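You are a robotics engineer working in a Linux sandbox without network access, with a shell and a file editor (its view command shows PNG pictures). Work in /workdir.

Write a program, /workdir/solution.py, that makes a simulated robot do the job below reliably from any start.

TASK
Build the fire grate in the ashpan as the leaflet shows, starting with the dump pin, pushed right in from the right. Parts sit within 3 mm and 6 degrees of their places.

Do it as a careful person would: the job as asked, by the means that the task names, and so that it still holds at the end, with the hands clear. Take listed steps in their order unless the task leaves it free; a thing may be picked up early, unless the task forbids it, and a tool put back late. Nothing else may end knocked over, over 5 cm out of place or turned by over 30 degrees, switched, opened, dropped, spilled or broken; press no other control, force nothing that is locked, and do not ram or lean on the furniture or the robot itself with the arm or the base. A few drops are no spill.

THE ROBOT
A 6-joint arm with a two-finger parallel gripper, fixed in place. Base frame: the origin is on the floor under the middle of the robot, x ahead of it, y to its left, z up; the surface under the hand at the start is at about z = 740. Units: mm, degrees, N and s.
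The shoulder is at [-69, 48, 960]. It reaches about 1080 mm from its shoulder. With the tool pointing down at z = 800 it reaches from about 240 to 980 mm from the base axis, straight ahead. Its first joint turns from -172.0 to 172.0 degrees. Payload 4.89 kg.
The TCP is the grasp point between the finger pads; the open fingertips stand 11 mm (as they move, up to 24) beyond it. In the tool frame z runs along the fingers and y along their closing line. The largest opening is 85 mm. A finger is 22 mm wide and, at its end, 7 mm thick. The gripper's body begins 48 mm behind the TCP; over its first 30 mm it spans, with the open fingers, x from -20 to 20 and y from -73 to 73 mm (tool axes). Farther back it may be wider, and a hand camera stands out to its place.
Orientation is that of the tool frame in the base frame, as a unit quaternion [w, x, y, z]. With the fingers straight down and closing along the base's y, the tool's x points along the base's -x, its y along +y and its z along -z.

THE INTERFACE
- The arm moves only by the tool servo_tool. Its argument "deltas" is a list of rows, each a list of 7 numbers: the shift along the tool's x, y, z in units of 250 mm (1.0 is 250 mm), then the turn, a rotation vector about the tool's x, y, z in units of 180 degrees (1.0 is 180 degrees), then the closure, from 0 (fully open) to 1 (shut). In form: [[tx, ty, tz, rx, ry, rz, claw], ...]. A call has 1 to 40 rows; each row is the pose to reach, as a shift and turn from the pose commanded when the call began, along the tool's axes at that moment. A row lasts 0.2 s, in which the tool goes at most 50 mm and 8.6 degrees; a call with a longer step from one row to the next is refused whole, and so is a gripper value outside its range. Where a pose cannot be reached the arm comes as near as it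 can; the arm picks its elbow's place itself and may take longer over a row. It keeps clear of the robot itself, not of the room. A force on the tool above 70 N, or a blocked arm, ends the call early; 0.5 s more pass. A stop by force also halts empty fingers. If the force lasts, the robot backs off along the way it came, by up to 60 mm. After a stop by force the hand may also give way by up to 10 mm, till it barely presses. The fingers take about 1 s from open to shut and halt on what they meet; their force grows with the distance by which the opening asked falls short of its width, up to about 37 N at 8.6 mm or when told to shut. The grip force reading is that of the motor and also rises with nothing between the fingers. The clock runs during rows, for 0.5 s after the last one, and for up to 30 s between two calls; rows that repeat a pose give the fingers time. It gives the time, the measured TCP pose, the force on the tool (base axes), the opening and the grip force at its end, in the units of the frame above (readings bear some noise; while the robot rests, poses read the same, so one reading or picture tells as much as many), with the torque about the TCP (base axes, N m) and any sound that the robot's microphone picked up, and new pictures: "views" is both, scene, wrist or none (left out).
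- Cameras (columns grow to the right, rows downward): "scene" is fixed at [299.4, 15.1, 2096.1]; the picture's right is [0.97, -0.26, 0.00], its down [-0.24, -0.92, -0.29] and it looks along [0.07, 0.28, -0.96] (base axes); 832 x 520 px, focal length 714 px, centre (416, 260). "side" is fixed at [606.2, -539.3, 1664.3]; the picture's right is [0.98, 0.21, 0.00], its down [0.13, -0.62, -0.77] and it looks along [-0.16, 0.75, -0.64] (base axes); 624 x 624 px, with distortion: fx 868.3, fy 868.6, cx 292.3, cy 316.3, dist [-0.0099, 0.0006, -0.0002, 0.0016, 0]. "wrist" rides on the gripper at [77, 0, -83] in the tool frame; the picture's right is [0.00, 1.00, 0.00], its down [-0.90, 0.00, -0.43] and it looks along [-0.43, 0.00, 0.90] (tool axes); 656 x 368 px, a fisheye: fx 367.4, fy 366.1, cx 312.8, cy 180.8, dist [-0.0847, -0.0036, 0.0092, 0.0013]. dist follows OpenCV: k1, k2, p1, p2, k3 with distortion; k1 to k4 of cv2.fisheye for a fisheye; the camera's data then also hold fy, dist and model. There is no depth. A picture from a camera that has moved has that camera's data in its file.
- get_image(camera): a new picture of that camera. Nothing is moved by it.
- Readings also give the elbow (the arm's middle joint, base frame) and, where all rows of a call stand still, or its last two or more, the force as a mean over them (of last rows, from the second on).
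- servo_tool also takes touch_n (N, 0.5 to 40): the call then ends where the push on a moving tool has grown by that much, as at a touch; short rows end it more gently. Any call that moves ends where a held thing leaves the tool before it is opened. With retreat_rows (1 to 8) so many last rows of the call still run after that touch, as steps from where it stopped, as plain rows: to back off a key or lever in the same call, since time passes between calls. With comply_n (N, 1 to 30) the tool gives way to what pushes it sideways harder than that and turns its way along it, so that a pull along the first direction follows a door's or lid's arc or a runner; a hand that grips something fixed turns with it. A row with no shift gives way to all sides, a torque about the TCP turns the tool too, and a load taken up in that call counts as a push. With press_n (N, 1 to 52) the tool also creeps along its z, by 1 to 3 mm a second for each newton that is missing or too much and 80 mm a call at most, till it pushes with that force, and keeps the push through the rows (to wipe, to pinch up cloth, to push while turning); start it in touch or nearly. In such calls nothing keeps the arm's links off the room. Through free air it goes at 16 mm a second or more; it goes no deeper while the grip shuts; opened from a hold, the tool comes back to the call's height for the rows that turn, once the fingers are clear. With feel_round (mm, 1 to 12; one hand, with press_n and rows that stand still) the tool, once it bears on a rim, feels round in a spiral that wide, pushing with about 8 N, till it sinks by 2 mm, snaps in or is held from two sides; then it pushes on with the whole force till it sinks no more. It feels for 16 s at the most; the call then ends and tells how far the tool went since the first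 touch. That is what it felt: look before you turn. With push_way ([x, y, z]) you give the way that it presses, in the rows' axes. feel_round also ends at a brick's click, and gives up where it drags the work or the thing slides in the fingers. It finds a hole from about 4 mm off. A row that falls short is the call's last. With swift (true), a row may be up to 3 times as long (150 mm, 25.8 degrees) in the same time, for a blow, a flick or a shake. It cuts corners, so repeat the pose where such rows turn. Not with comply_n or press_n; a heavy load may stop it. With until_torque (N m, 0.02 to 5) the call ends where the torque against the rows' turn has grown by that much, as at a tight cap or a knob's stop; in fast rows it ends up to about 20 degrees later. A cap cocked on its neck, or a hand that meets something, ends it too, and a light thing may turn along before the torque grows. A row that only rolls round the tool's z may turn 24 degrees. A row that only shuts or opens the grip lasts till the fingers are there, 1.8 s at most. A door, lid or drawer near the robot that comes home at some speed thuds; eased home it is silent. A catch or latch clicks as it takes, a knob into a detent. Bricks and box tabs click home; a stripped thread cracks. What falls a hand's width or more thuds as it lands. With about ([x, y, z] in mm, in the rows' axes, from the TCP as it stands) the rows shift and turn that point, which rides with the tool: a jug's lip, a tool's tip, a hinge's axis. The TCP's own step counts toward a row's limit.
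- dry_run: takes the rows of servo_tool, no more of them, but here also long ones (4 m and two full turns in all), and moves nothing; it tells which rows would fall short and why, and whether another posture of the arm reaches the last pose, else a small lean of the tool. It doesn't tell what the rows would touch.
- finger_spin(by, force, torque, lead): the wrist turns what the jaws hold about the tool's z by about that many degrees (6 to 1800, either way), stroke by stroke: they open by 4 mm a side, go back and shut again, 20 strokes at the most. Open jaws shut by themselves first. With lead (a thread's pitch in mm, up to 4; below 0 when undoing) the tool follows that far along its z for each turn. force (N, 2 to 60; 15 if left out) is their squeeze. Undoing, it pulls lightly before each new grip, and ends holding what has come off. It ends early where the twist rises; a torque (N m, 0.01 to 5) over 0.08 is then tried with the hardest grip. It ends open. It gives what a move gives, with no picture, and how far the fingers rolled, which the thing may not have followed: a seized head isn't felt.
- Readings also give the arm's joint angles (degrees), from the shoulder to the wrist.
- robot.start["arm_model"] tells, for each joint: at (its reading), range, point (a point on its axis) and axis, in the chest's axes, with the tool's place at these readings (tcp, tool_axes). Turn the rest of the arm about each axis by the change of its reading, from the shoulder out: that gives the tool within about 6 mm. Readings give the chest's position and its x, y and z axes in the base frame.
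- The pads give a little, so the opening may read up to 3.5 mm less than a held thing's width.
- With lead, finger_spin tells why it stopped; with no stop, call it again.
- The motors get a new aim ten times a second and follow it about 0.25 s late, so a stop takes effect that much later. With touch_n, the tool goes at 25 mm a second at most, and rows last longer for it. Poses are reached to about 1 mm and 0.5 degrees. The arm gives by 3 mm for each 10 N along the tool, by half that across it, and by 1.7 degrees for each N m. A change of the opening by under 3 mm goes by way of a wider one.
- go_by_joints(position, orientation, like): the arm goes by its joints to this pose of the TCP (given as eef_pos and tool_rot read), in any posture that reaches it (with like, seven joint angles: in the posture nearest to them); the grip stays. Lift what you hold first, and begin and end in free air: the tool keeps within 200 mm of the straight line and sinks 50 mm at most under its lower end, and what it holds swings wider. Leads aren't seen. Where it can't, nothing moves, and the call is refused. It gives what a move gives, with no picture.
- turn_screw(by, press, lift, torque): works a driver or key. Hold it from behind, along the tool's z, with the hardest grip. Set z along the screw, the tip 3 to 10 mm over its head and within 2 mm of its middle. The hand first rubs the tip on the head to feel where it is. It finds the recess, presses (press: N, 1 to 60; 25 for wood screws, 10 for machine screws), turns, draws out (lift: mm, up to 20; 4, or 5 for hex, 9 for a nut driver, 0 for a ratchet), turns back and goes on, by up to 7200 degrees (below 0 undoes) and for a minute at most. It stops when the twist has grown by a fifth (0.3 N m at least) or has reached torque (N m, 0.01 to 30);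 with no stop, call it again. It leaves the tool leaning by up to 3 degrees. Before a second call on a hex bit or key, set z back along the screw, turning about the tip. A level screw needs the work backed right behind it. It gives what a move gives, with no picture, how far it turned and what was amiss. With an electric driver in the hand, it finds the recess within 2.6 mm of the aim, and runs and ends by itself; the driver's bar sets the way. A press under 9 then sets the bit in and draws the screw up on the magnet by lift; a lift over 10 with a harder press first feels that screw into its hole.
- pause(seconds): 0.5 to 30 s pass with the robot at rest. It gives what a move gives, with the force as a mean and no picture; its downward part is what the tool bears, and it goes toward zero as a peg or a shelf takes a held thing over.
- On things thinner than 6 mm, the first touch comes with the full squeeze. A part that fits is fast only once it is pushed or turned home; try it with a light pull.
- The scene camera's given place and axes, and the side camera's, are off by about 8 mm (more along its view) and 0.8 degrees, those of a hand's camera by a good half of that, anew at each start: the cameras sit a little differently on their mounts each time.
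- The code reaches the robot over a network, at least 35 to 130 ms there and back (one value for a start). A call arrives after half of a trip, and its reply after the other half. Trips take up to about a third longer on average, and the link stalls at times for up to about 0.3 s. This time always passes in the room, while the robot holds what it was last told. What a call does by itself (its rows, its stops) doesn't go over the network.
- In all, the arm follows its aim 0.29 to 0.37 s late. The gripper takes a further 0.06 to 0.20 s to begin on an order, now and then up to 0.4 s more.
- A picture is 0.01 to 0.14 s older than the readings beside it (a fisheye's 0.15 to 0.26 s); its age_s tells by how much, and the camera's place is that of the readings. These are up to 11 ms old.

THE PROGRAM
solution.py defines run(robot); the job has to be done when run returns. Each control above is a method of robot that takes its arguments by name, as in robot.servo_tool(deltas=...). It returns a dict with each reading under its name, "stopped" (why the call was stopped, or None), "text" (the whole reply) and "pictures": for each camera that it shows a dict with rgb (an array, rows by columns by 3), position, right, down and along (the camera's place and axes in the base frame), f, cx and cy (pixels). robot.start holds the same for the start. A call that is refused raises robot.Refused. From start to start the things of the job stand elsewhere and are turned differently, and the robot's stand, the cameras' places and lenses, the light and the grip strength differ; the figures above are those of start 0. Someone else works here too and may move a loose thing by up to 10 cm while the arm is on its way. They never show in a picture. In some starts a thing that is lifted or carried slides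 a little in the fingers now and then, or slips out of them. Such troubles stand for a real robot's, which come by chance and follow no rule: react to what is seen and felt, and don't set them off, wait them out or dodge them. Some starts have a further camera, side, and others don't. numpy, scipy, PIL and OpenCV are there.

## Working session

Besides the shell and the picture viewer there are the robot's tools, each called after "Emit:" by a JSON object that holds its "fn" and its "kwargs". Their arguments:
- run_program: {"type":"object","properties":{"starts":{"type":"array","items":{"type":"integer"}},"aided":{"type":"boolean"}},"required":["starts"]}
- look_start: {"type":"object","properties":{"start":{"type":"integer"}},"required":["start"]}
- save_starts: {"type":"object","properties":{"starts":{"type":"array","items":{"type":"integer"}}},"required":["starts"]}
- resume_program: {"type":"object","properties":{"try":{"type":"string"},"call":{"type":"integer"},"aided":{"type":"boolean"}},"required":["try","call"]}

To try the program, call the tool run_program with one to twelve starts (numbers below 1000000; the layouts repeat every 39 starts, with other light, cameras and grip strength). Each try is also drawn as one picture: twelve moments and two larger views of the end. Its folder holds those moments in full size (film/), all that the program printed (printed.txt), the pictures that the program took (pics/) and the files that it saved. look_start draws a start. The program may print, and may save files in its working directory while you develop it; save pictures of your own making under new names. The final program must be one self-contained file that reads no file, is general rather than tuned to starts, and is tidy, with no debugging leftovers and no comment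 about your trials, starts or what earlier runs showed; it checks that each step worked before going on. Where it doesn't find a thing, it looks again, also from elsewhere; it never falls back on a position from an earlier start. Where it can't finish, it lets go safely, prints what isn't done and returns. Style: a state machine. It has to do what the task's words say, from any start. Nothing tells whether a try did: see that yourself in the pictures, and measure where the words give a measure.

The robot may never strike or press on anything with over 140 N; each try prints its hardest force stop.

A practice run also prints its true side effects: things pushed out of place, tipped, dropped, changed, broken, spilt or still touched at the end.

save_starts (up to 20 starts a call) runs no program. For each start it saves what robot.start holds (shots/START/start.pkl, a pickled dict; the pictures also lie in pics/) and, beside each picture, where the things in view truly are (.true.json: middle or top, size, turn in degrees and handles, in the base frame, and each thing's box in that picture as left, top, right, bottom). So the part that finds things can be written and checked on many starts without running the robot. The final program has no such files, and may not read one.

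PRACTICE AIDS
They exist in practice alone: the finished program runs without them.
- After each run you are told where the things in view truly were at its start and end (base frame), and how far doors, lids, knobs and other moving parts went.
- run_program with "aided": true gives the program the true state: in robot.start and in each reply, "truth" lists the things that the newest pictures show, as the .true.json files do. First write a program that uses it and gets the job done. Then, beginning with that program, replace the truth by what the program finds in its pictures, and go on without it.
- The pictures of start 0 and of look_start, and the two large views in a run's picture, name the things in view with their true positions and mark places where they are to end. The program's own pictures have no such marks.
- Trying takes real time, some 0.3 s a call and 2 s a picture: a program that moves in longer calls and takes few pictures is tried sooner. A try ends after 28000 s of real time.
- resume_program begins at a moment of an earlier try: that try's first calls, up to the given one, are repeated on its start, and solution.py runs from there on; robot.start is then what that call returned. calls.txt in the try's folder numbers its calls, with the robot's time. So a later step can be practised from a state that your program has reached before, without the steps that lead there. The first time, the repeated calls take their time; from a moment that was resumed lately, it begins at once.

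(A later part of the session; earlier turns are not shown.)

Emit:
{"fn": "run_program", "kwargs": {"starts": [1,2,3,4,5,6,7,8,9,10,11,28]}}

```text
start 1: the program ran to its end; ended at 37 s after 39 calls; force stops 0; side effects: none; picture: runs/009_start1/film.png
truly, at the start (base frame, mm): tall side bar middle [665.0, 80.0, 768.0], turned -90.0 degrees; grey fire bar middle [621.0, 216.0, 754.0], turned -92.0 degrees; grey fire bar middle [577.0, 188.0, 754.0], turned 92.0 degrees; grey fire bar middle [649.0, -117.0, 754.0], turned 89.0 degrees; grey fire bar middle [553.0, -85.0, 754.0], turned 82.0 degrees; grey fire bar middle [496.0, -316.0, 754.0], turned -132.0 degrees; grey fire bar middle [503.0, -186.0, 754.0], turned -42.0 degrees; tall side bar middle [665.0, -10.0, 768.0], turned -90.0 degrees; toothed bearer middle [730.0, -385.0, 759.0], turned -90.0 degrees; toothed bearer middle [775.0, -385.0, 759.0], turned -90.0 degrees; red damper middle [815.0, -385.0, 779.0], turned -90.0 degrees; dump pin middle [656.0, -460.0, 746.0], turned 100.0 degrees; steel fire arch middle [769.0, 181.0, 760.0], turned -84.0 degrees
truly, at the end (base frame, mm): tall side bar middle [665.0, 80.0, 768.0], turned -90.0 degrees; grey fire bar middle [621.0, 216.0, 754.0], turned -92.0 degrees; grey fire bar middle [577.0, 188.0, 754.0], turned 92.0 degrees; grey fire bar middle [649.0, -117.0, 754.0], turned 89.0 degrees; grey fire bar middle [553.0, -85.0, 754.0], turned 82.0 degrees; grey fire bar middle [496.0, -316.0, 754.0], turned -132.0 degrees; grey fire bar middle [503.0, -186.0, 754.0], turned -42.0 degrees; tall side bar middle [665.0, -10.0, 768.0], turned -90.0 degrees; toothed bearer middle [730.0, -385.0, 759.0], turned -90.0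 degrees; toothed bearer middle [775.0, -385.0, 759.0], turned -90.0 degrees; red damper middle [815.0, -385.0, 779.0], turned -90.0 degrees; dump pin middle [656.0, -460.0, 746.0], turned 100.0 degrees; steel fire arch middle [769.0, 181.0, 760.0], turned -84.0 degrees; fire grate leaflet middle [953.0, -132.0, 873.0], turned -88.0 degrees; red spring buckle middle [790.0, -575.0, 765.0], turned -84.0 degrees; red clamp block middle [725.0, -575.0, 744.0], turned -97.0 degrees
kit [ 702. -201.  740.] -92.0 0.7326192259788513
(-50, -200, 430) 0 0 3.8 [ 0.76 -0.59  0.96  0.05  0.14  0.03] 
wrist [ 0. -6.  0.] 3.0000000000000004 0.6760660409927368 0.40339974899999986
(-130, 110, 230) 0 0 8.7 [ 0.73  0.04 -0.69  0.04  0.03  0.04] 
(-260, 110, 320) 0 0 11.2 [-0.14 -0.42 -0.98 -0.   -0.01 -0.12] 
(-470, 90, 320) 0 0 13.5 [ 1.04  0.59 -1.37 -0.   -0.01 -0.12] 
(-500, -150, 320) 0 0 15.7 [ 0.    0.07  2.17 -0.01 -0.01  0.07] 
(-310, -160, 320) 0 0 18.0 [ 0.19 -0.45  0.33  0.04  0.04  0.04] 
(-150, -100, 200) 0 0 21.1 [ 0.03 -0.82  0.07 -0.15 -0.05  0.01] 
(-130, -260, 320) 0 0 23.6 [-0.03 -0.01  0.16  0.1  -0.1   0.11] 
(0, -60, 230) 0 0 26.1 [-1.24  0.5  -0.66 -0.05  0.06  0.09] 
(130, -260, 320) 0 0 28.6 [ 1.1   1.13 -0.29 -0.    0.02  0.04] 
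(330, -130, 320) 0 0 32.3 [ 0.19  0.16  0.33 -0.1  -0.02 -0.09] 
(290, 90, 320) 0 0 34.6 [-0.82 -0.52  0.12  0.02  0.03 -0.03] 
(130, 110, 230) 0 0 37.2 [ 0.05  0.49 -0.59  0.13 -0.03  0.11]

start 2: the program ran to its end; ended at 35 s after 39 calls; force stops 0; side effects: none; picture: runs/009_start2/film.png
truly, at the start (base frame, mm): tall side bar middle [308.0, 562.0, 768.0], turned -45.0 degrees; grey fire bar middle [197.0, 568.0, 754.0], turned 142.0 degrees; grey fire bar middle [286.0, 583.0, 764.0], turned -45.0 degrees; grey fire bar middle [365.0, 330.0, 754.0], turned 162.0 degrees; grey fire bar middle [350.0, 520.0, 764.0], turned -45.0 degrees; grey fire bar middle [460.0, 611.0, 754.0], turned -171.0 degrees; grey fire bar middle [601.0, 264.0, 754.0], turned -172.0 degrees; tall side bar middle [371.0, 499.0, 768.0], turned -45.0 degrees; toothed bearer middle [682.0, 279.0, 759.0], turned -45.0 degrees; toothed bearer middle [714.0, 311.0, 759.0], turned -45.0 degrees; red damper middle [742.0, 339.0, 779.0], turned -45.0 degrees; dump pin middle [566.0, 149.0, 748.0], turned 99.0 degrees; steel fire arch middle [344.0, 749.0, 760.0], turned 94.0 degrees; brass hanger nut middle [718.0, 81.0, 745.0], turned -45.0 degrees; brass hanger nut middle [753.0, 46.0, 745.0], turned -45.0 degrees; brass axlebox cover middle [794.0, 9.0, 756.0], turned -45.0 degrees
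truly, at the end (base frame, mm): tall side bar middle [308.0, 562.0, 768.0], turned -45.0 degrees; grey fire bar middle [197.0, 568.0, 754.0], turned 142.0 degrees; grey fire bar middle [286.0, 583.0, 764.0], turned -45.0 degrees; grey fire bar middle [365.0, 330.0, 754.0], turned 162.0 degrees; grey fire bar middle [350.0, 520.0, 764.0], turned -45.0 degrees; grey fire bar middle [460.0, 611.0, 754.0], turned -171.0 degrees; grey fire bar middle [601.0, 264.0, 754.0], turned -172.0 degrees; tall side bar middle [371.0, 499.0, 768.0], turned -45.0 degrees; toothed bearer middle [682.0, 279.0, 759.0], turned -45.0 degrees; toothed bearer middle [714.0, 311.0, 759.0], turned -45.0 degrees; red damper middle [742.0, 339.0, 779.0], turned -45.0 degrees; dump pin middle [566.0, 149.0, 748.0], turned 99.0 degrees; steel fire arch middle [344.0, 749.0, 760.0], turned 94.0 degrees; fire grate leaflet middle [712.0, 582.0, 873.0], turned -46.0 degrees; red clamp block middle [813.0, 141.0, 744.0], turned -52.0 degrees; brass hanger nut middle [718.0, 81.0, 745.0], turned -45.0 degrees
kit [527. 394. 740.] -43.99999999999999 0.7390528917312622
(-50, -200, 430) 0 0 4.0 [-0.84  0.17  0.41  0.09  0.03 -0.1 ] 
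wrist [ 9. -6.  0.] -1.5000000000000002 0.6264325976371765 0.4003102740000002
(-130, 110, 230) 0 0 8.9 [-0.58 -0.33  0.03 -0.07  0.12  0.15] 
(-260, 110, 320) 0 0 11.1 [ 0.84 -0.43 -0.22  0.09 -0.12 -0.07] 
(-470, 90, 320) 0 0 13.1 [ 0.4  -0.27 -0.37  0.08 -0.11  0.01] 
(-500, -150, 320) 0 0 15.2 [-0.32 -0.35  0.99  0.01  0.16 -0.  ] 
(-310, -160, 320) 0 0 17.2 [ 0.05  0.51 -0.52 -0.05 -0.   -0.02] 
(-150, -100, 200) 0 0 20.1 [ 0.46 -0.2   0.24 -0.05  0.09  0.16] 
(-130, -260, 320) 0 0 22.3 [ 1.09 -0.32  1.09 -0.03  0.03 -0.06] 
(0, -60, 230) 0 0 24.5 [-0.87 -0.02  0.26  0.06  0.14  0.04] 
(130, -260, 320) 0 0 26.8 [-0.41 -0.67 -0.44 -0.03 -0.15  0.02] 
(330, -130, 320) 0 0 30.2 [-0.41  0.27 -0.41 -0.   -0.08 -0.03] 
(290, 90, 320) 0 0 32.2 [-0.19 -0.29  0.17 -0.05 -0.04 -0.1 ] 
(130, 110, 230) 0 0 34.5 [-0.1  -0.04 -0.54 -0.05  0.08 -0.02]

start 3: the program ran to its end; ended at 37 s after 39 calls; force stops 0; side effects: none; picture: runs/009_start3/film.png
truly, at the start (base frame, mm): tall side bar middle [665.0, 80.0, 768.0], turned -90.0 degrees; grey fire bar middle [742.0, 185.0, 754.0], turned 54.0 degrees; grey fire bar middle [552.0, -55.0, 754.0], turned 7.0 degrees; grey fire bar middle [849.0, 3.0, 754.0], turned 2.0 degrees; grey fire bar middle [665.0, 20.0, 764.0], turned -90.0 degrees; grey fire bar middle [515.0, -250.0, 754.0], turned 45.0 degrees; grey fire bar middle [740.0, -284.0, 754.0], turned -93.0 degrees; tall side bar middle [665.0, -10.0, 768.0], turned -90.0 degrees; toothed bearer middle [730.0, -385.0, 759.0], turned -90.0 degrees; toothed bearer middle [775.0, -385.0, 759.0], turned -90.0 degrees; red damper middle [815.0, -385.0, 779.0], turned -90.0 degrees; dump pin middle [638.0, -458.0, 746.0], turned -132.0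 degrees; steel fire arch middle [784.0, 31.0, 760.0], turned 99.0 degrees; brass hanger nut middle [615.0, -550.0, 745.0], turned -90.0 degrees
truly, at the end (base frame, mm): tall side bar middle [665.0, 80.0, 768.0], turned -90.0 degrees; grey fire bar middle [742.0, 185.0, 754.0], turned 54.0 degrees; grey fire bar middle [552.0, -55.0, 754.0], turned 7.0 degrees; grey fire bar middle [849.0, 3.0, 754.0], turned 2.0 degrees; grey fire bar middle [665.0, 20.0, 764.0], turned -90.0 degrees; grey fire bar middle [515.0, -250.0, 754.0], turned 45.0 degrees; grey fire bar middle [740.0, -284.0, 754.0], turned -93.0 degrees; tall side bar middle [665.0, -10.0, 768.0], turned -90.0 degrees; toothed bearer middle [730.0, -385.0, 759.0], turned -90.0 degrees; toothed bearer middle [775.0, -385.0, 759.0], turned -90.0 degrees; red damper middle [815.0, -385.0, 779.0], turned -90.0 degrees; dump pin middle [638.0, -458.0, 746.0], turned -132.0 degrees; steel fire arch middle [784.0, 31.0, 760.0], turned 99.0 degrees; fire grate leaflet middle [981.0, -238.0, 873.0], turned -90.0 degrees; red spring buckle middle [790.0, -575.0, 765.0], turned -84.0 degrees; red clamp block middle [725.0, -575.0, 744.0], turned -97.0 degrees
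kit [ 723. -208.  740.] -92.0 0.7279314398765564
(-50, -200, 430) 0 0 3.5 [ 0.47 -0.88 -0.42 -0.01 -0.09 -0.03] 
wrist [ -3. -24.   0.] 1.5000000000000002 0.6725506782531738 0.4152635090000001
(-130, 110, 230) 0 0 8.5 [-0.03  0.16 -0.5   0.02 -0.12  0.04] 
(-260, 110, 320) 0 0 10.9 [ 0.08  0.    0.54  0.06  0.06 -0.09] 
(-470, 90, 320) 0 0 13.2 [ 1.74  1.32  1.09 -0.03 -0.1  -0.05] 
(-500, -150, 320) 0 0 15.3 [-0.42  0.6  -0.43  0.01  0.12  0.03] 
(-310, -160, 320) 0 0 17.5 [-1.55  0.59 -0.67 -0.02 -0.17  0.01] 
(-150, -100, 200) 0 0 20.4 [ 0.63  1.28  0.87 -0.03  0.1  -0.  ] 
(-130, -260, 320) 0 0 22.8 [ 0.72 -0.06  0.44 -0.09 -0.1   0.03] 
(0, -60, 230) 0 0 25.3 [ 2.13  0.33  0.58 -0.04  0.12  0.03] 
(130, -260, 320) 0 0 27.6 [ 1.26  0.83 -0.    0.04 -0.1  -0.07] 
(330, -130, 320) 0 0 31.2 [ 1.18 -0.68 -0.31  0.02 -0.    0.03] 
(290, 90, 320) 0 0 34.2 [-0.9   1.89  0.97 -0.07 -0.04 -0.07] 
(130, 110, 230) 0 0 36.6 [ 0.36 -1.06 -0.01 -0.1   0.08  0.03]

start 4: the program ran to its end; ended at 34 s after 39 calls; force stops 0; side effects: none; picture: runs/009_start4/film.png
truly, at the start (base frame, mm): tall side bar middle [272.0, 598.0, 768.0], turned -45.0 degrees; grey fire bar middle [162.0, 704.0, 754.0], turned -153.0 degrees; grey fire bar middle [251.0, 619.0, 764.0], turned -45.0 degrees; grey fire bar middle [205.0, 506.0, 754.0], turned 42.0 degrees; grey fire bar middle [291.0, 735.0, 754.0], turned 133.0 degrees; grey fire bar middle [581.0, 326.0, 755.0], turned -121.0 degrees; grey fire bar middle [323.0, 374.0, 754.0], turned 164.0 degrees; tall side bar middle [336.0, 534.0, 768.0], turned -45.0 degrees; toothed bearer middle [647.0, 315.0, 759.0], turned -45.0 degrees; toothed bearer middle [679.0, 346.0, 759.0], turned -45.0 degrees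; red damper middle [707.0, 374.0, 779.0], turned -45.0 degrees; dump pin middle [604.0, 205.0, 746.0], turned 130.0 degrees; steel fire arch middle [452.0, 640.0, 760.0], turned -40.0 degrees
truly, at the end (base frame, mm): tall side bar middle [272.0, 598.0, 768.0], turned -45.0 degrees; grey fire bar middle [162.0, 704.0, 754.0], turned -153.0 degrees; grey fire bar middle [251.0, 619.0, 764.0], turned -45.0 degrees; grey fire bar middle [205.0, 506.0, 754.0], turned 42.0 degrees; grey fire bar middle [291.0, 735.0, 754.0], turned 133.0 degrees; grey fire bar middle [581.0, 326.0, 755.0], turned -121.0 degrees; grey fire bar middle [323.0, 374.0, 754.0], turned 164.0 degrees; tall side bar middle [336.0, 534.0, 768.0], turned -45.0 degrees; toothed bearer middle [647.0, 315.0, 759.0], turned -45.0 degrees; toothed bearer middle [679.0, 346.0, 759.0], turned -45.0 degrees; red damper middle [707.0, 374.0, 779.0], turned -45.0 degrees; dump pin middle [604.0, 205.0, 746.0], turned 130.0 degrees; steel fire arch middle [452.0, 640.0, 760.0], turned -40.0 degrees; fire grate leaflet middle [694.0, 622.0, 873.0], turned -45.0 degrees; steel centre nut middle [644.0, 132.0, 746.0], turned -41.0 degrees; red spring buckle middle [824.0, 223.0, 765.0], turned -39.0 degrees
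kit [485. 429. 740.] -43.99999999999999 0.7323480248451233
(-50, -200, 430) 0 0 3.4 [ 0.31 -0.2  -0.04 -0.08 -0.03  0.02] 
wrist [9. 0. 0.] 0.0 0.6523029208183289 0.40302378100000014
(-130, 110, 230) 0 0 8.2 [-0.2   0.01 -0.1   0.04  0.07 -0.06] 
(-260, 110, 320) 0 0 10.5 [ 0.33  0.32  0.41 -0.05 -0.12  0.01] 
(-470, 90, 320) 0 0 12.5 [-0.38 -0.08 -0.16 -0.04 -0.12 -0.04] 
(-500, -150, 320) 0 0 14.5 [ 0.62 -0.03  0.13  0.08  0.1   0.07] 
(-310, -160, 320) 0 0 16.5 [-0.4  -0.18 -0.1   0.15 -0.05  0.05] 
(-150, -100, 200) 0 0 19.3 [-0.06  0.17 -0.37 -0.01 -0.11 -0.07] 
(-130, -260, 320) 0 0 21.5 [-0.09  0.4  -0.21 -0.1  -0.07  0.12] 
(0, -60, 230) 0 0 23.7 [-0.34 -0.27 -0.12 -0.01  0.01 -0.02] 
(130, -260, 320) 0 0 25.9 [ 0.03  0.21  0.23 -0.03 -0.05 -0.01] 
(330, -130, 320) 0 0 29.3 [-0.14  0.09 -0.42  0.03  0.09 -0.08] 
(290, 90, 320) 0 0 31.3 [ 0.36  0.59  0.55 -0.08 -0.14  0.15] 
(130, 110, 230) 0 0 33.5 [ 0.11 -0.17  0.24 -0.03  0.04 -0.08]

start 5: the program ran to its end; ended at 36 s after 39 calls; force stops 0; side effects: none; picture: runs/009_start5/film.png
truly, at the start (base frame, mm): tall side bar middle [237.0, 633.0, 768.0], turned -45.0 degrees; grey fire bar middle [194.0, 675.0, 764.0], turned -45.0 degrees; grey fire bar middle [197.0, 744.0, 754.0], turned -27.0 degrees; grey fire bar middle [345.0, 356.0, 754.0], turned -158.0 degrees; grey fire bar middle [279.0, 590.0, 764.0], turned -45.0 degrees; grey fire bar middle [331.0, 737.0, 754.0], turned -83.0 degrees; grey fire bar middle [377.0, 494.0, 754.0], turned -46.0 degrees; tall side bar middle [301.0, 569.0, 768.0], turned -45.0 degrees; toothed bearer middle [612.0, 350.0, 759.0], turned -45.0 degrees; toothed bearer middle [643.0, 382.0, 759.0], turned -45.0 degrees; red damper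 middle [671.0, 410.0, 779.0], turned -45.0 degrees; dump pin middle [437.0, 187.0, 746.0], turned 32.0 degrees; steel fire arch middle [469.0, 635.0, 760.0], turned -49.0 degrees; brass hanger nut middle [647.0, 152.0, 745.0], turned -45.0 degrees; steel centre nut middle [704.0, 173.0, 746.0], turned -45.0 degrees; red clamp block middle [742.0, 212.0, 744.0], turned -52.0 degrees
truly, at the end (base frame, mm): tall side bar middle [237.0, 633.0, 768.0], turned -45.0 degrees; grey fire bar middle [194.0, 675.0, 764.0], turned -45.0 degrees; grey fire bar middle [197.0, 744.0, 754.0], turned -27.0 degrees; grey fire bar middle [345.0, 356.0, 754.0], turned -158.0 degrees; grey fire bar middle [279.0, 590.0, 764.0], turned -45.0 degrees; grey fire bar middle [331.0, 737.0, 754.0], turned -83.0 degrees; grey fire bar middle [377.0, 494.0, 754.0], turned -46.0 degrees; tall side bar middle [301.0, 569.0, 768.0], turned -45.0 degrees; toothed bearer middle [612.0, 350.0, 759.0], turned -45.0 degrees; toothed bearer middle [643.0, 382.0, 759.0], turned -45.0 degrees; red damper middle [671.0, 410.0, 779.0], turned -45.0 degrees; dump pin middle [437.0, 187.0, 746.0], turned 32.0 degrees; steel fire arch middle [469.0, 635.0, 760.0], turned -49.0 degrees; fire grate leaflet middle [639.0, 675.0, 873.0], turned -43.0 degrees; red spring buckle middle [788.0, 258.0, 765.0], turned -39.0 degrees; red clamp block middle [742.0, 212.0, 744.0], turned -52.0 degrees
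kit [450. 471. 740.] -43.99999999999999 0.7300388216972351
(-50, -200, 430) 0 0 3.5 [ 0.52 -0.58  0.43  0.01  0.06 -0.05] 
wrist [21. -6.  0.] -1.5000000000000002 0.6649675965309143 0.4027506500000002
(-130, 110, 230) 0 0 8.8 [ 0.88  0.25 -0.41 -0.01  0.13  0.02] 
(-260, 110, 320) 0 0 11.2 [-0.29 -0.13 -0.65 -0.08  0.08 -0.03] 
(-470, 90, 320) 0 0 13.3 [-0.41  0.06  0.5  -0.08 -0.17  0.04] 
(-500, -150, 320) 0 0 15.6 [ 0.34 -0.36 -0.14  0.03  0.04 -0.06] 
(-310, -160, 320) 0 0 17.8 [-0.81  0.14 -0.59  0.03  0.04 -0.06] 
(-150, -100, 200) 0 0 20.8 [0.71 0.11 0.1  0.05 0.07 0.03] 
(-130, -260, 320) 0 0 23.2 [-0.38  0.67 -0.49  0.02 -0.13  0.08] 
(0, -60, 230) 0 0 25.6 [-0.37 -0.25  0.03 -0.1   0.07  0.02] 
(130, -260, 320) 0 0 27.9 [ 1.41 -0.52 -0.48  0.13 -0.09  0.04] 
(330, -130, 320) 0 0 31.6 [-0.31 -0.27  0.55 -0.11 -0.04 -0.04] 
(290, 90, 320) 0 0 33.7 [-1.56 -1.51  0.46  0.02 -0.   -0.01] 
(130, 110, 230) 0 0 36.1 [ 0.02  0.23  0.3   0.05  0.08 -0.15]

start 6: the program ran to its end; ended at 37 s after 39 calls; force stops 0; side effects: none; picture: runs/009_start6/film.png
truly, at the start (base frame, mm): tall side bar middle [715.0, 280.0, 768.0], turned -90.0 degrees; grey fire bar middle [670.0, 420.0, 754.0], turned -74.0 degrees; grey fire bar middle [591.0, 72.0, 754.0], turned -156.0 degrees; grey fire bar middle [913.0, 199.0, 754.0], turned 177.0 degrees; grey fire bar middle [860.0, 3.0, 743.0], turned -179.0 degrees; grey fire bar middle [715.0, 160.0, 764.0], turned -90.0 degrees; grey fire bar middle [727.0, 90.0, 754.0], turned 95.0 degrees; tall side bar middle [715.0, 190.0, 768.0], turned -90.0 degrees; toothed bearer middle [780.0, -185.0, 759.0], turned -90.0 degrees; toothed bearer middle [825.0, -185.0, 759.0], turned -90.0 degrees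; red damper middle [865.0, -185.0, 779.0], turned -90.0 degrees; dump pin middle [676.0, -73.0, 752.0], turned 153.0 degrees; steel fire arch middle [833.0, 225.0, 760.0], turned -96.0 degrees; brass hanger nut middle [665.0, -350.0, 745.0], turned -90.0 degrees; brass hanger nut middle [665.0, -400.0, 745.0], turned -90.0 degrees
truly, at the end (base frame, mm): tall side bar middle [715.0, 280.0, 768.0], turned -90.0 degrees; grey fire bar middle [670.0, 420.0, 754.0], turned -74.0 degrees; grey fire bar middle [591.0, 72.0, 754.0], turned -156.0 degrees; grey fire bar middle [913.0, 199.0, 754.0], turned 177.0 degrees; grey fire bar middle [860.0, 3.0, 743.0], turned -179.0 degrees; grey fire bar middle [715.0, 160.0, 764.0], turned -90.0 degrees; grey fire bar middle [727.0, 90.0, 754.0], turned 95.0 degrees; tall side bar middle [715.0, 190.0, 768.0], turned -90.0 degrees; toothed bearer middle [780.0, -185.0, 759.0], turned -90.0 degrees; toothed bearer middle [825.0, -185.0, 759.0], turned -90.0 degrees; red damper middle [865.0, -185.0, 779.0], turned -90.0 degrees; dump pin middle [676.0, -73.0, 752.0], turned 153.0 degrees; steel fire arch middle [833.0, 225.0, 760.0], turned -96.0 degrees; fire grate leaflet middle [1035.0, -45.0, 873.0], turned -90.0 degrees; brass hanger nut middle [665.0, -350.0, 745.0], turned -90.0 degrees; bronze bearing bush middle [750.0, -455.0, 757.0], turned -90.0 degrees
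kit [730.  -5. 740.] -92.0 0.7306936979293823
(-50, -200, 430) 0 0 3.8 [ 0.    0.69 -0.17  0.04  0.02  0.09] 
wrist [-6. 12.  0.] 1.5000000000000002 0.6504870057106018 0.404472272
(-130, 110, 230) 0 0 8.8 [-0.26  0.61 -0.18 -0.11  0.01  0.01] 
(-260, 110, 320) 0 0 11.4 [-0.15  0.55 -0.56 -0.03 -0.09 -0.01] 
(-470, 90, 320) 0 0 13.6 [ 0.12 -0.24 -0.51  0.14  0.15  0.  ] 
(-500, -150, 320) 0 0 15.8 [-0.05  0.23  0.09 -0.12 -0.    0.08] 
(-310, -160, 320) 0 0 18.1 [-0.2   0.56  0.04 -0.03 -0.    0.05] 
(-150, -100, 200) 0 0 21.1 [-0.01  0.5  -0.03 -0.07  0.15 -0.06] 
(-130, -260, 320) 0 0 23.6 [-0.22 -0.07  0.48  0.16 -0.11 -0.12] 
(0, -60, 230) 0 0 26.0 [ 0.29  0.12  0.29 -0.03  0.06 -0.08] 
(130, -260, 320) 0 0 28.5 [ 0.89 -0.14 -0.24  0.03 -0.16 -0.02] 
(330, -130, 320) 0 0 32.1 [-0.05  0.14  0.43 -0.07 -0.08  0.1 ] 
(290, 90, 320) 0 0 34.4 [-0.76  0.37  0.56 -0.04 -0.01  0.02] 
(130, 110, 230) 0 0 36.9 [-0.04  0.1  -0.51 -0.01  0.04 -0.  ]

start 7: the program ran to its end; ended at 36 s after 39 calls; force stops 0; side effects: none; picture: runs/009_start7/film.png
truly, at the start (base frame, mm): tall side bar middle [414.0, 598.0, 768.0], turned -45.0 degrees; grey fire bar middle [371.0, 640.0, 764.0], turned -45.0 degrees; grey fire bar middle [349.0, 711.0, 754.0], turned -54.0 degrees; grey fire bar middle [433.0, 736.0, 754.0], turned 134.0 degrees; grey fire bar middle [456.0, 555.0, 764.0], turned -45.0 degrees; grey fire bar middle [546.0, 262.0, 754.0], turned -124.0 degrees; grey fire bar middle [478.0, 372.0, 755.0], turned -64.0 degrees; tall side bar middle [477.0, 534.0, 768.0], turned -45.0 degrees; toothed bearer middle [788.0, 315.0, 759.0], turned -45.0 degrees; toothed bearer middle [820.0, 346.0, 759.0], turned -45.0 degrees; red damper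 middle [848.0, 374.0, 779.0], turned -45.0 degrees; dump pin middle [771.0, 181.0, 746.0], turned -146.0 degrees; steel fire arch middle [568.0, 653.0, 760.0], turned -24.0 degrees
truly, at the end (base frame, mm): tall side bar middle [414.0, 598.0, 768.0], turned -45.0 degrees; grey fire bar middle [371.0, 640.0, 764.0], turned -45.0 degrees; grey fire bar middle [349.0, 711.0, 754.0], turned -54.0 degrees; grey fire bar middle [433.0, 736.0, 754.0], turned 134.0 degrees; grey fire bar middle [456.0, 555.0, 764.0], turned -45.0 degrees; grey fire bar middle [546.0, 262.0, 754.0], turned -124.0 degrees; grey fire bar middle [478.0, 372.0, 755.0], turned -64.0 degrees; tall side bar middle [477.0, 534.0, 768.0], turned -45.0 degrees; toothed bearer middle [788.0, 315.0, 759.0], turned -45.0 degrees; toothed bearer middle [820.0, 346.0, 759.0], turned -45.0 degrees; red damper middle [848.0, 374.0, 779.0], turned -45.0 degrees; dump pin middle [771.0, 181.0, 746.0], turned -146.0 degrees; steel fire arch middle [568.0, 653.0, 760.0], turned -24.0 degrees; fire grate leaflet middle [833.0, 621.0, 873.0], turned -45.0 degrees; red spring buckle middle [965.0, 223.0, 765.0], turned -39.0 degrees; red clamp block middle [919.0, 177.0, 744.0], turned -52.0 degrees
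kit [632. 429. 740.] -43.99999999999999 0.7420775890350342
(-50, -200, 430) 0 0 3.4 [ 0.28  0.23  0.21 -0.06  0.09 -0.05] 
wrist [12.  3.  0.] -1.5000000000000002 0.6902855634689331 0.3938155430000001
(-130, 110, 230) 0 0 8.4 [-0.01  0.33 -0.14 -0.12 -0.    0.07] 
(-260, 110, 320) 0 0 10.8 [ 0.13 -0.19 -0.52 -0.1   0.03 -0.03] 
(-470, 90, 320) 0 0 13.1 [-0.36 -0.16  0.49  0.12 -0.01  0.06] 
(-500, -150, 320) 0 0 15.3 [-0.38  0.15 -0.06  0.03  0.04 -0.06] 
(-310, -160, 320) 0 0 17.5 [ 0.09  0.37 -0.22  0.04  0.04 -0.14] 
(-150, -100, 200) 0 0 20.5 [ 0.13 -0.78 -0.6   0.06  0.01  0.04] 
(-130, -260, 320) 0 0 22.9 [-0.06  0.58 -0.31 -0.05 -0.15  0.14] 
(0, -60, 230) 0 0 25.4 [ 0.06 -0.63  0.45 -0.02  0.17  0.03] 
(130, -260, 320) 0 0 27.8 [ 0.24  0.08 -0.24 -0.01 -0.2   0.02] 
(330, -130, 320) 0 0 31.4 [-0.29  0.04  0.43 -0.07  0.07  0.03] 
(290, 90, 320) 0 0 33.5 [-0.08 -0.08  0.23  0.04  0.05 -0.06] 
(130, 110, 230) 0 0 36.0 [-0.52 -0.29 -0.22  0.05  0.02 -0.09]

start 8: the program ran to its end; ended at 36 s after 39 calls; force stops 0; side effects: none; picture: runs/009_start8/film.png
truly, at the start (base frame, mm): tall side bar middle [237.0, 633.0, 768.0], turned -45.0 degrees; grey fire bar middle [294.0, 437.0, 754.0], turned -131.0 degrees; grey fire bar middle [119.0, 720.0, 754.0], turned 71.0 degrees; grey fire bar middle [234.0, 450.0, 754.0], turned 41.0 degrees; grey fire bar middle [339.0, 754.0, 754.0], turned 4.0 degrees; grey fire bar middle [357.0, 348.0, 755.0], turned -64.0 degrees; grey fire bar middle [590.0, 492.0, 743.0], turned -4.0 degrees; tall side bar middle [301.0, 569.0, 768.0], turned -45.0 degrees; toothed bearer middle [612.0, 350.0, 759.0], turned -45.0 degrees; toothed bearer middle [646.0, 380.0, 759.0], turned -45.0 degrees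; red damper middle [671.0, 410.0, 779.0], turned -45.0 degrees; dump pin middle [555.0, 336.0, 746.0], turned 154.0 degrees; steel fire arch middle [461.0, 611.0, 760.0], turned 160.0 degrees; brass hanger nut middle [647.0, 152.0, 745.0], turned -45.0 degrees; steel centre nut middle [704.0, 173.0, 746.0], turned -45.0 degrees; red clamp block middle [742.0, 212.0, 744.0], turned -52.0 degrees
truly, at the end (base frame, mm): tall side bar middle [237.0, 633.0, 768.0], turned -45.0 degrees; grey fire bar middle [294.0, 437.0, 754.0], turned -131.0 degrees; grey fire bar middle [119.0, 720.0, 754.0], turned 71.0 degrees; grey fire bar middle [234.0, 450.0, 754.0], turned 41.0 degrees; grey fire bar middle [339.0, 754.0, 754.0], turned 4.0 degrees; grey fire bar middle [357.0, 348.0, 755.0], turned -64.0 degrees; grey fire bar middle [590.0, 492.0, 743.0], turned -4.0 degrees; tall side bar middle [301.0, 569.0, 768.0], turned -45.0 degrees; toothed bearer middle [612.0, 350.0, 759.0], turned -45.0 degrees; toothed bearer middle [646.0, 380.0, 759.0], turned -45.0 degrees; red damper middle [671.0, 410.0, 779.0], turned -45.0 degrees; dump pin middle [555.0, 336.0, 746.0], turned 154.0 degrees; steel fire arch middle [461.0, 611.0, 760.0], turned 160.0 degrees; fire grate leaflet middle [657.0, 657.0, 873.0], turned -45.0 degrees; red spring buckle middle [788.0, 258.0, 765.0], turned -39.0 degrees; red clamp block middle [742.0, 212.0, 744.0], turned -52.0 degrees
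kit [450. 478. 740.] -43.99999999999999 0.7460370659828186
(-50, -200, 430) 0 0 3.4 [ 0.09 -0.13  0.09 -0.05 -0.09 -0.05] 
wrist [15. -9.  0.] -1.5000000000000002 0.7361711263656616 0.4890520279999999
(-130, 110, 230) 0 0 8.5 [-0.05 -0.    0.17  0.09 -0.03  0.04] 
(-260, 110, 320) 0 0 10.9 [ 0.18 -0.36  0.21 -0.13 -0.02  0.02] 
(-470, 90, 320) 0 0 13.1 [ 0.27  0.04  0.07 -0.14 -0.01  0.1 ] 
(-500, -150, 320) 0 0 15.3 [-0.58  0.24 -0.36  0.04  0.04 -0.14] 
(-310, -160, 320) 0 0 17.5 [-0.28  0.    0.    0.12 -0.02  0.05] 
(-150, -100, 200) 0 0 20.5 [-0.05 -0.26 -0.29  0.    0.01  0.05] 
(-130, -260, 320) 0 0 22.8 [-0.07  0.35 -0.41 -0.03  0.03 -0.11] 
(0, -60, 230) 0 0 25.2 [-0.18 -0.04  0.21  0.08  0.09 -0.04] 
(130, -260, 320) 0 0 27.6 [ 0.36 -0.16  0.05 -0.09 -0.12 -0.12] 
(330, -130, 320) 0 0 31.2 [ 0.05  0.48  0.42 -0.05 -0.    0.09] 
(290, 90, 320) 0 0 33.4 [ 0.11 -0.33 -0.27 -0.04  0.06  0.12] 
(130, 110, 230) 0 0 35.8 [-0.05  0.17  0.06 -0.    0.02 -0.03]

start 9: the program ran to its end; ended at 35 s after 39 calls; force stops 0; side effects: none; picture: runs/009_start9/film.png
truly, at the start (base frame, mm): tall side bar middle [343.0, 598.0, 768.0], turned -45.0 degrees; grey fire bar middle [446.0, 735.0, 754.0], turned -25.0 degrees; grey fire bar middle [297.0, 686.0, 754.0], turned 132.0 degrees; grey fire bar middle [364.0, 576.0, 764.0], turned -45.0 degrees; grey fire bar middle [509.0, 590.0, 754.0], turned 42.0 degrees; grey fire bar middle [389.0, 354.0, 754.0], turned -141.0 degrees; grey fire bar middle [449.0, 491.0, 764.0], turned -45.0 degrees; tall side bar middle [407.0, 534.0, 768.0], turned -45.0 degrees; toothed bearer middle [718.0, 315.0, 759.0], turned -45.0 degrees; toothed bearer middle [750.0, 346.0, 759.0], turned -45.0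 degrees; red damper middle [777.0, 374.0, 779.0], turned -45.0 degrees; dump pin middle [593.0, 253.0, 748.0], turned 30.0 degrees; steel fire arch middle [267.0, 751.0, 760.0], turned -128.0 degrees; brass hanger nut middle [753.0, 117.0, 745.0], turned -45.0 degrees; brass hanger nut middle [788.0, 81.0, 745.0], turned -45.0 degrees; steel centre nut middle [810.0, 138.0, 746.0], turned -45.0 degrees
truly, at the end (base frame, mm): tall side bar middle [343.0, 598.0, 768.0], turned -45.0 degrees; grey fire bar middle [446.0, 735.0, 754.0], turned -25.0 degrees; grey fire bar middle [297.0, 686.0, 754.0], turned 132.0 degrees; grey fire bar middle [364.0, 576.0, 764.0], turned -45.0 degrees; grey fire bar middle [509.0, 590.0, 754.0], turned 42.0 degrees; grey fire bar middle [389.0, 354.0, 754.0], turned -141.0 degrees; grey fire bar middle [449.0, 491.0, 764.0], turned -45.0 degrees; tall side bar middle [407.0, 534.0, 768.0], turned -45.0 degrees; toothed bearer middle [718.0, 315.0, 759.0], turned -45.0 degrees; toothed bearer middle [750.0, 346.0, 759.0], turned -45.0 degrees; red damper middle [777.0, 374.0, 779.0], turned -45.0 degrees; dump pin middle [593.0, 253.0, 748.0], turned 30.0 degrees; steel fire arch middle [267.0, 751.0, 760.0], turned -128.0 degrees; fire grate leaflet middle [761.0, 593.0, 873.0], turned -44.0 degrees; red clamp block middle [849.0, 177.0, 744.0], turned -52.0 degrees; brass hanger nut middle [753.0, 117.0, 745.0], turned -45.0 degrees
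kit [555. 429. 740.] -43.99999999999999 0.719048261642456
(-50, -200, 430) 0 0 3.5 [-0.08  0.54  0.58  0.04  0.01 -0.1 ] 
wrist [12.  0.  0.] -1.5000000000000002 0.6464224457740784 0.4177437019999999
(-130, 110, 230) 0 0 8.4 [-0.36  0.41 -0.62 -0.08  0.04  0.06] 
(-260, 110, 320) 0 0 10.7 [-0.1  -0.66 -0.83 -0.01  0.05 -0.15] 
(-470, 90, 320) 0 0 12.9 [ 0.44 -0.71 -0.82 -0.02  0.06 -0.07] 
(-500, -150, 320) 0 0 14.9 [-0.66  0.32  0.67  0.02 -0.11  0.09] 
(-310, -160, 320) 0 0 16.9 [ 0.48  0.25  0.23 -0.02 -0.03  0.11] 
(-150, -100, 200) 0 0 19.8 [-0.11  0.09  0.87  0.03  0.1  -0.09] 
(-130, -260, 320) 0 0 22.0 [ 0.04  0.57  0.28  0.01  0.06 -0.  ] 
(0, -60, 230) 0 0 24.2 [-0.72  0.29 -1.24 -0.03 -0.09 -0.02] 
(130, -260, 320) 0 0 26.4 [ 0.89  0.06  0.17  0.02 -0.    0.08] 
(330, -130, 320) 0 0 29.9 [-0.96  0.04  0.51 -0.04 -0.01  0.02] 
(290, 90, 320) 0 0 31.9 [-0.38  0.3   0.03  0.03 -0.09  0.1 ] 
(130, 110, 230) 0 0 34.5 [ 0.28  0.06 -0.07  0.04  0.02 -0.15]

start 10: the program ran to its end; ended at 36 s after 39 calls; force stops 0; side effects: none; picture: runs/009_start10/film.png
truly, at the start (base frame, mm): tall side bar middle [272.0, 598.0, 768.0], turned -45.0 degrees; grey fire bar middle [209.0, 508.0, 754.0], turned -152.0 degrees; grey fire bar middle [189.0, 674.0, 754.0], turned 157.0 degrees; grey fire bar middle [293.0, 576.0, 764.0], turned -45.0 degrees; grey fire bar middle [287.0, 410.0, 754.0], turned -47.0 degrees; grey fire bar middle [404.0, 328.0, 755.0], turned -95.0 degrees; grey fire bar middle [560.0, 527.0, 754.0], turned -106.0 degrees; tall side bar middle [336.0, 534.0, 768.0], turned -45.0 degrees; toothed bearer middle [647.0, 315.0, 759.0], turned -45.0 degrees; toothed bearer middle [679.0, 346.0, 759.0], turned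 -45.0 degrees; red damper middle [707.0, 374.0, 779.0], turned -45.0 degrees; dump pin middle [570.0, 165.0, 748.0], turned 116.0 degrees; steel fire arch middle [456.0, 766.0, 760.0], turned -156.0 degrees
truly, at the end (base frame, mm): tall side bar middle [272.0, 598.0, 768.0], turned -45.0 degrees; grey fire bar middle [209.0, 508.0, 754.0], turned -152.0 degrees; grey fire bar middle [189.0, 674.0, 754.0], turned 157.0 degrees; grey fire bar middle [293.0, 576.0, 764.0], turned -45.0 degrees; grey fire bar middle [287.0, 410.0, 754.0], turned -47.0 degrees; grey fire bar middle [404.0, 328.0, 755.0], turned -95.0 degrees; grey fire bar middle [560.0, 527.0, 754.0], turned -106.0 degrees; tall side bar middle [336.0, 534.0, 768.0], turned -45.0 degrees; toothed bearer middle [647.0, 315.0, 759.0], turned -45.0 degrees; toothed bearer middle [679.0, 346.0, 759.0], turned -45.0 degrees; red damper middle [707.0, 374.0, 779.0], turned -45.0 degrees; dump pin middle [570.0, 165.0, 748.0], turned 116.0 degrees; steel fire arch middle [456.0, 766.0, 760.0], turned -156.0 degrees; fire grate leaflet middle [696.0, 622.0, 873.0], turned -46.0 degrees; red spring buckle middle [824.0, 223.0, 765.0], turned -39.0 degrees; red clamp block middle [778.0, 177.0, 744.0], turned -52.0 degrees
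kit [492. 415. 740.] -43.99999999999999 0.6711492538452148
(-50, -200, 430) 0 0 3.7 [-0.05  0.4   0.38 -0.06 -0.09  0.15] 
wrist [-6.  6.  0.] -1.5000000000000002 0.6628322601318359 0.4179709010000001
(-130, 110, 230) 0 0 8.7 [-0.18 -0.3  -0.32  0.06  0.05 -0.15] 
(-260, 110, 320) 0 0 11.1 [ 0.35 -0.72  0.84  0.11 -0.06  0.01] 
(-470, 90, 320) 0 0 13.3 [-0.27  0.32 -0.13 -0.12 -0.15 -0.04] 
(-500, -150, 320) 0 0 15.5 [ 0.22  0.21 -0.26  0.05  0.09 -0.06] 
(-310, -160, 320) 0 0 17.6 [-0.03 -0.42 -0.55 -0.07 -0.01  0.11] 
(-150, -100, 200) 0 0 20.6 [-0.34  0.16  0.66 -0.    0.06  0.04] 
(-130, -260, 320) 0 0 22.9 [-1.28 -0.02 -0.39 -0.01 -0.02 -0.11] 
(0, -60, 230) 0 0 25.2 [ 1.05 -0.11  0.61  0.13  0.11  0.04] 
(130, -260, 320) 0 0 27.6 [ 0.9  -0.05  0.99 -0.03 -0.02  0.07] 
(330, -130, 320) 0 0 31.1 [ 0.23  0.27  0.08 -0.12 -0.04  0.01] 
(290, 90, 320) 0 0 33.2 [ 0.05  0.56 -1.07  0.11  0.08  0.01] 
(130, 110, 230) 0 0 35.7 [ 0.97 -0.89 -0.99 -0.12 -0.03 -0.01]

start 11: the program ran to its end; ended at 35 s after 39 calls; force stops 0; side effects: none; picture: runs/009_start11/film.png
truly, at the start (base frame, mm): tall side bar middle [378.0, 491.0, 768.0], turned -45.0 degrees; grey fire bar middle [242.0, 491.0, 743.0], turned 113.0 degrees; grey fire bar middle [286.0, 571.0, 754.0], turned 102.0 degrees; grey fire bar middle [400.0, 470.0, 764.0], turned -45.0 degrees; grey fire bar middle [421.0, 449.0, 764.0], turned -45.0 degrees; grey fire bar middle [532.0, 119.0, 754.0], turned -122.0 degrees; grey fire bar middle [397.0, 278.0, 754.0], turned -137.0 degrees; tall side bar middle [442.0, 428.0, 768.0], turned -45.0 degrees; toothed bearer middle [753.0, 209.0, 759.0], turned -45.0 degrees; toothed bearer middle [785.0, 240.0, 759.0], turned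 -45.0 degrees; red damper middle [813.0, 268.0, 779.0], turned -45.0 degrees; dump pin middle [707.0, 102.0, 746.0], turned -74.0 degrees; steel fire arch middle [527.0, 500.0, 760.0], turned -47.0 degrees; brass hanger nut middle [788.0, 11.0, 745.0], turned -45.0 degrees; brass hanger nut middle [824.0, -25.0, 745.0], turned -45.0 degrees; steel centre nut middle [845.0, 32.0, 746.0], turned -45.0 degrees
truly, at the end (base frame, mm): tall side bar middle [378.0, 491.0, 768.0], turned -45.0 degrees; grey fire bar middle [242.0, 491.0, 743.0], turned 113.0 degrees; grey fire bar middle [286.0, 571.0, 754.0], turned 102.0 degrees; grey fire bar middle [400.0, 470.0, 764.0], turned -45.0 degrees; grey fire bar middle [421.0, 449.0, 764.0], turned -45.0 degrees; grey fire bar middle [532.0, 119.0, 754.0], turned -122.0 degrees; grey fire bar middle [397.0, 278.0, 754.0], turned -137.0 degrees; tall side bar middle [442.0, 428.0, 768.0], turned -45.0 degrees; toothed bearer middle [753.0, 209.0, 759.0], turned -45.0 degrees; toothed bearer middle [785.0, 240.0, 759.0], turned -45.0 degrees; red damper middle [813.0, 268.0, 779.0], turned -45.0 degrees; dump pin middle [707.0, 102.0, 746.0], turned -74.0 degrees; steel fire arch middle [527.0, 500.0, 760.0], turned -47.0 degrees; fire grate leaflet middle [783.0, 536.0, 873.0], turned -45.0 degrees; red spring buckle middle [930.0, 117.0, 765.0], turned -39.0 degrees; red clamp block middle [884.0, 71.0, 744.0], turned -52.0 degrees
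kit [604. 317. 740.] -43.99999999999999 0.7477931380271912
(-50, -200, 430) 0 0 3.5 [-0.18  0.08 -0.18  0.08  0.03  0.03] 
wrist [0. 3. 0.] -1.5000000000000002 0.6688817143440247 0.41822804199999997
(-130, 110, 230) 0 0 8.4 [-0.12  0.14 -0.38  0.03  0.09 -0.07] 
(-260, 110, 320) 0 0 10.7 [-0.08 -0.12 -0.12 -0.02 -0.08 -0.04] 
(-470, 90, 320) 0 0 12.9 [ 0.61 -0.03  0.28 -0.02 -0.08 -0.04] 
(-500, -150, 320) 0 0 15.0 [-0.3  -0.37  0.16 -0.06  0.12 -0.02] 
(-310, -160, 320) 0 0 17.1 [ 0.15  0.44  0.12  0.02  0.03 -0.01] 
(-150, -100, 200) 0 0 20.1 [ 0.54 -0.15 -0.48  0.04  0.11 -0.04] 
(-130, -260, 320) 0 0 22.4 [ 0.08 -0.08 -0.02  0.05 -0.05  0.08] 
(0, -60, 230) 0 0 24.8 [-0.3  -0.43  0.04  0.03  0.06  0.03] 
(130, -260, 320) 0 0 27.1 [ 0.12  0.3  -0.16 -0.09 -0.12 -0.12] 
(330, -130, 320) 0 0 30.6 [-0.14  0.31  0.29 -0.12 -0.03  0.08] 
(290, 90, 320) 0 0 32.8 [ 0.04  0.82  0.22 -0.01  0.08 -0.06] 
(130, 110, 230) 0 0 35.1 [ 0.14 -0.33 -0.13 -0.04  0.09  0.09]

start 28: the program ran to its end; ended at 37 s after 52 calls; force stops 0; side effects: none; picture: runs/009_start28/film.png
truly, at the start (base frame, mm): tall side bar middle [480.0, -665.0, 768.0], turned 180.0 degrees; grey fire bar middle [576.0, -767.0, 754.0], turned 16.0 degrees; grey fire bar middle [608.0, -611.0, 754.0], turned -8.0 degrees; grey fire bar middle [247.0, -588.0, 754.0], turned -103.0 degrees; grey fire bar middle [360.0, -531.0, 754.0], turned 90.0 degrees; grey fire bar middle [360.0, -665.0, 764.0], turned -180.0 degrees; grey fire bar middle [198.0, -783.0, 762.0], turned 88.0 degrees; tall side bar middle [390.0, -665.0, 768.0], turned 180.0 degrees; toothed bearer middle [15.0, -730.0, 759.0], turned 180.0 degrees; toothed bearer middle [15.0, -775.0, 759.0], turned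 180.0 degrees; red damper middle [15.0, -814.0, 779.0], turned 180.0 degrees; dump pin middle [-93.0, -595.0, 746.0], turned -65.0 degrees; steel fire arch middle [358.0, -825.0, 760.0], turned -10.0 degrees; brass hanger nut middle [-150.0, -615.0, 745.0], turned 180.0 degrees
truly, at the end (base frame, mm): tall side bar middle [480.0, -665.0, 768.0], turned 180.0 degrees; grey fire bar middle [576.0, -767.0, 754.0], turned 16.0 degrees; grey fire bar middle [608.0, -611.0, 754.0], turned -8.0 degrees; grey fire bar middle [247.0, -588.0, 754.0], turned -103.0 degrees; grey fire bar middle [360.0, -531.0, 754.0], turned 90.0 degrees; grey fire bar middle [360.0, -665.0, 764.0], turned -180.0 degrees; grey fire bar middle [198.0, -783.0, 762.0], turned 88.0 degrees; tall side bar middle [390.0, -665.0, 768.0], turned 180.0 degrees; toothed bearer middle [15.0, -730.0, 759.0], turned 180.0 degrees; toothed bearer middle [15.0, -775.0, 759.0], turned 180.0 degrees; red damper middle [15.0, -814.0, 779.0], turned 180.0 degrees; dump pin middle [-93.0, -595.0, 746.0], turned -65.0 degrees; steel fire arch middle [358.0, -825.0, 760.0], turned -10.0 degrees; fire grate leaflet middle [168.0, -984.0, 873.0], turned -180.0 degrees; red spring buckle middle [-175.0, -790.0, 765.0], turned -174.0 degrees; red clamp block middle [-175.0, -725.0, 744.0], turned 173.0 degrees
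kit [ 212. -712.  740.] -180.0 0.7906420826911926
(-50, -200, 430) 0 0 4.5 [ 0.76 -0.3  -0.1   0.08  0.04  0.04] 
wrist [ 15. -15.   0.] 0.0 0.7051131129264832 0.426397696
(-130, 110, 230) 0 0 9.4 [ 0.43 -0.1   0.1  -0.01 -0.06 -0.11] 
(-260, 110, 320) 0 0 11.6 [ 0.22  0.03 -0.58 -0.06  0.11  0.14] 
(-470, 90, 320) 30 -20 13.8 [-0.09  1.14  1.28 -0.17 -0.03  0.01] 
(-500, -150, 320) 0 0 15.8 [-0.94 -1.34  1.02 -0.07  0.   -0.09] 
(-310, -160, 320) 0 0 17.9 [-0.76 -0.56 -0.56 -0.01  0.06 -0.08] 
(-150, -100, 200) 0 0 20.9 [ 1.18  1.   -1.89 -0.03  0.23 -0.06] 
(-130, -260, 320) 0 0 23.2 [-0.87  0.5  -0.8   0.12 -0.05  0.05] 
(0, -60, 230) 0 0 25.5 [ 0.74  1.15 -0.96  0.    0.05 -0.  ] 
(130, -260, 320) 0 0 27.7 [-0.91  0.6   0.27 -0.12 -0.05 -0.05] 
(330, -130, 320) 0 20 31.7 [ 1.15  0.56  0.4  -0.03 -0.05  0.24] 
(290, 90, 320) 120 0 34.7 [-1.19 -0.17  0.67 -0.12  0.11  0.05] 
(130, 110, 230) 0 0 37.4 [-0.11  1.32 -2.37 -0.03  0.05  0.06]
```

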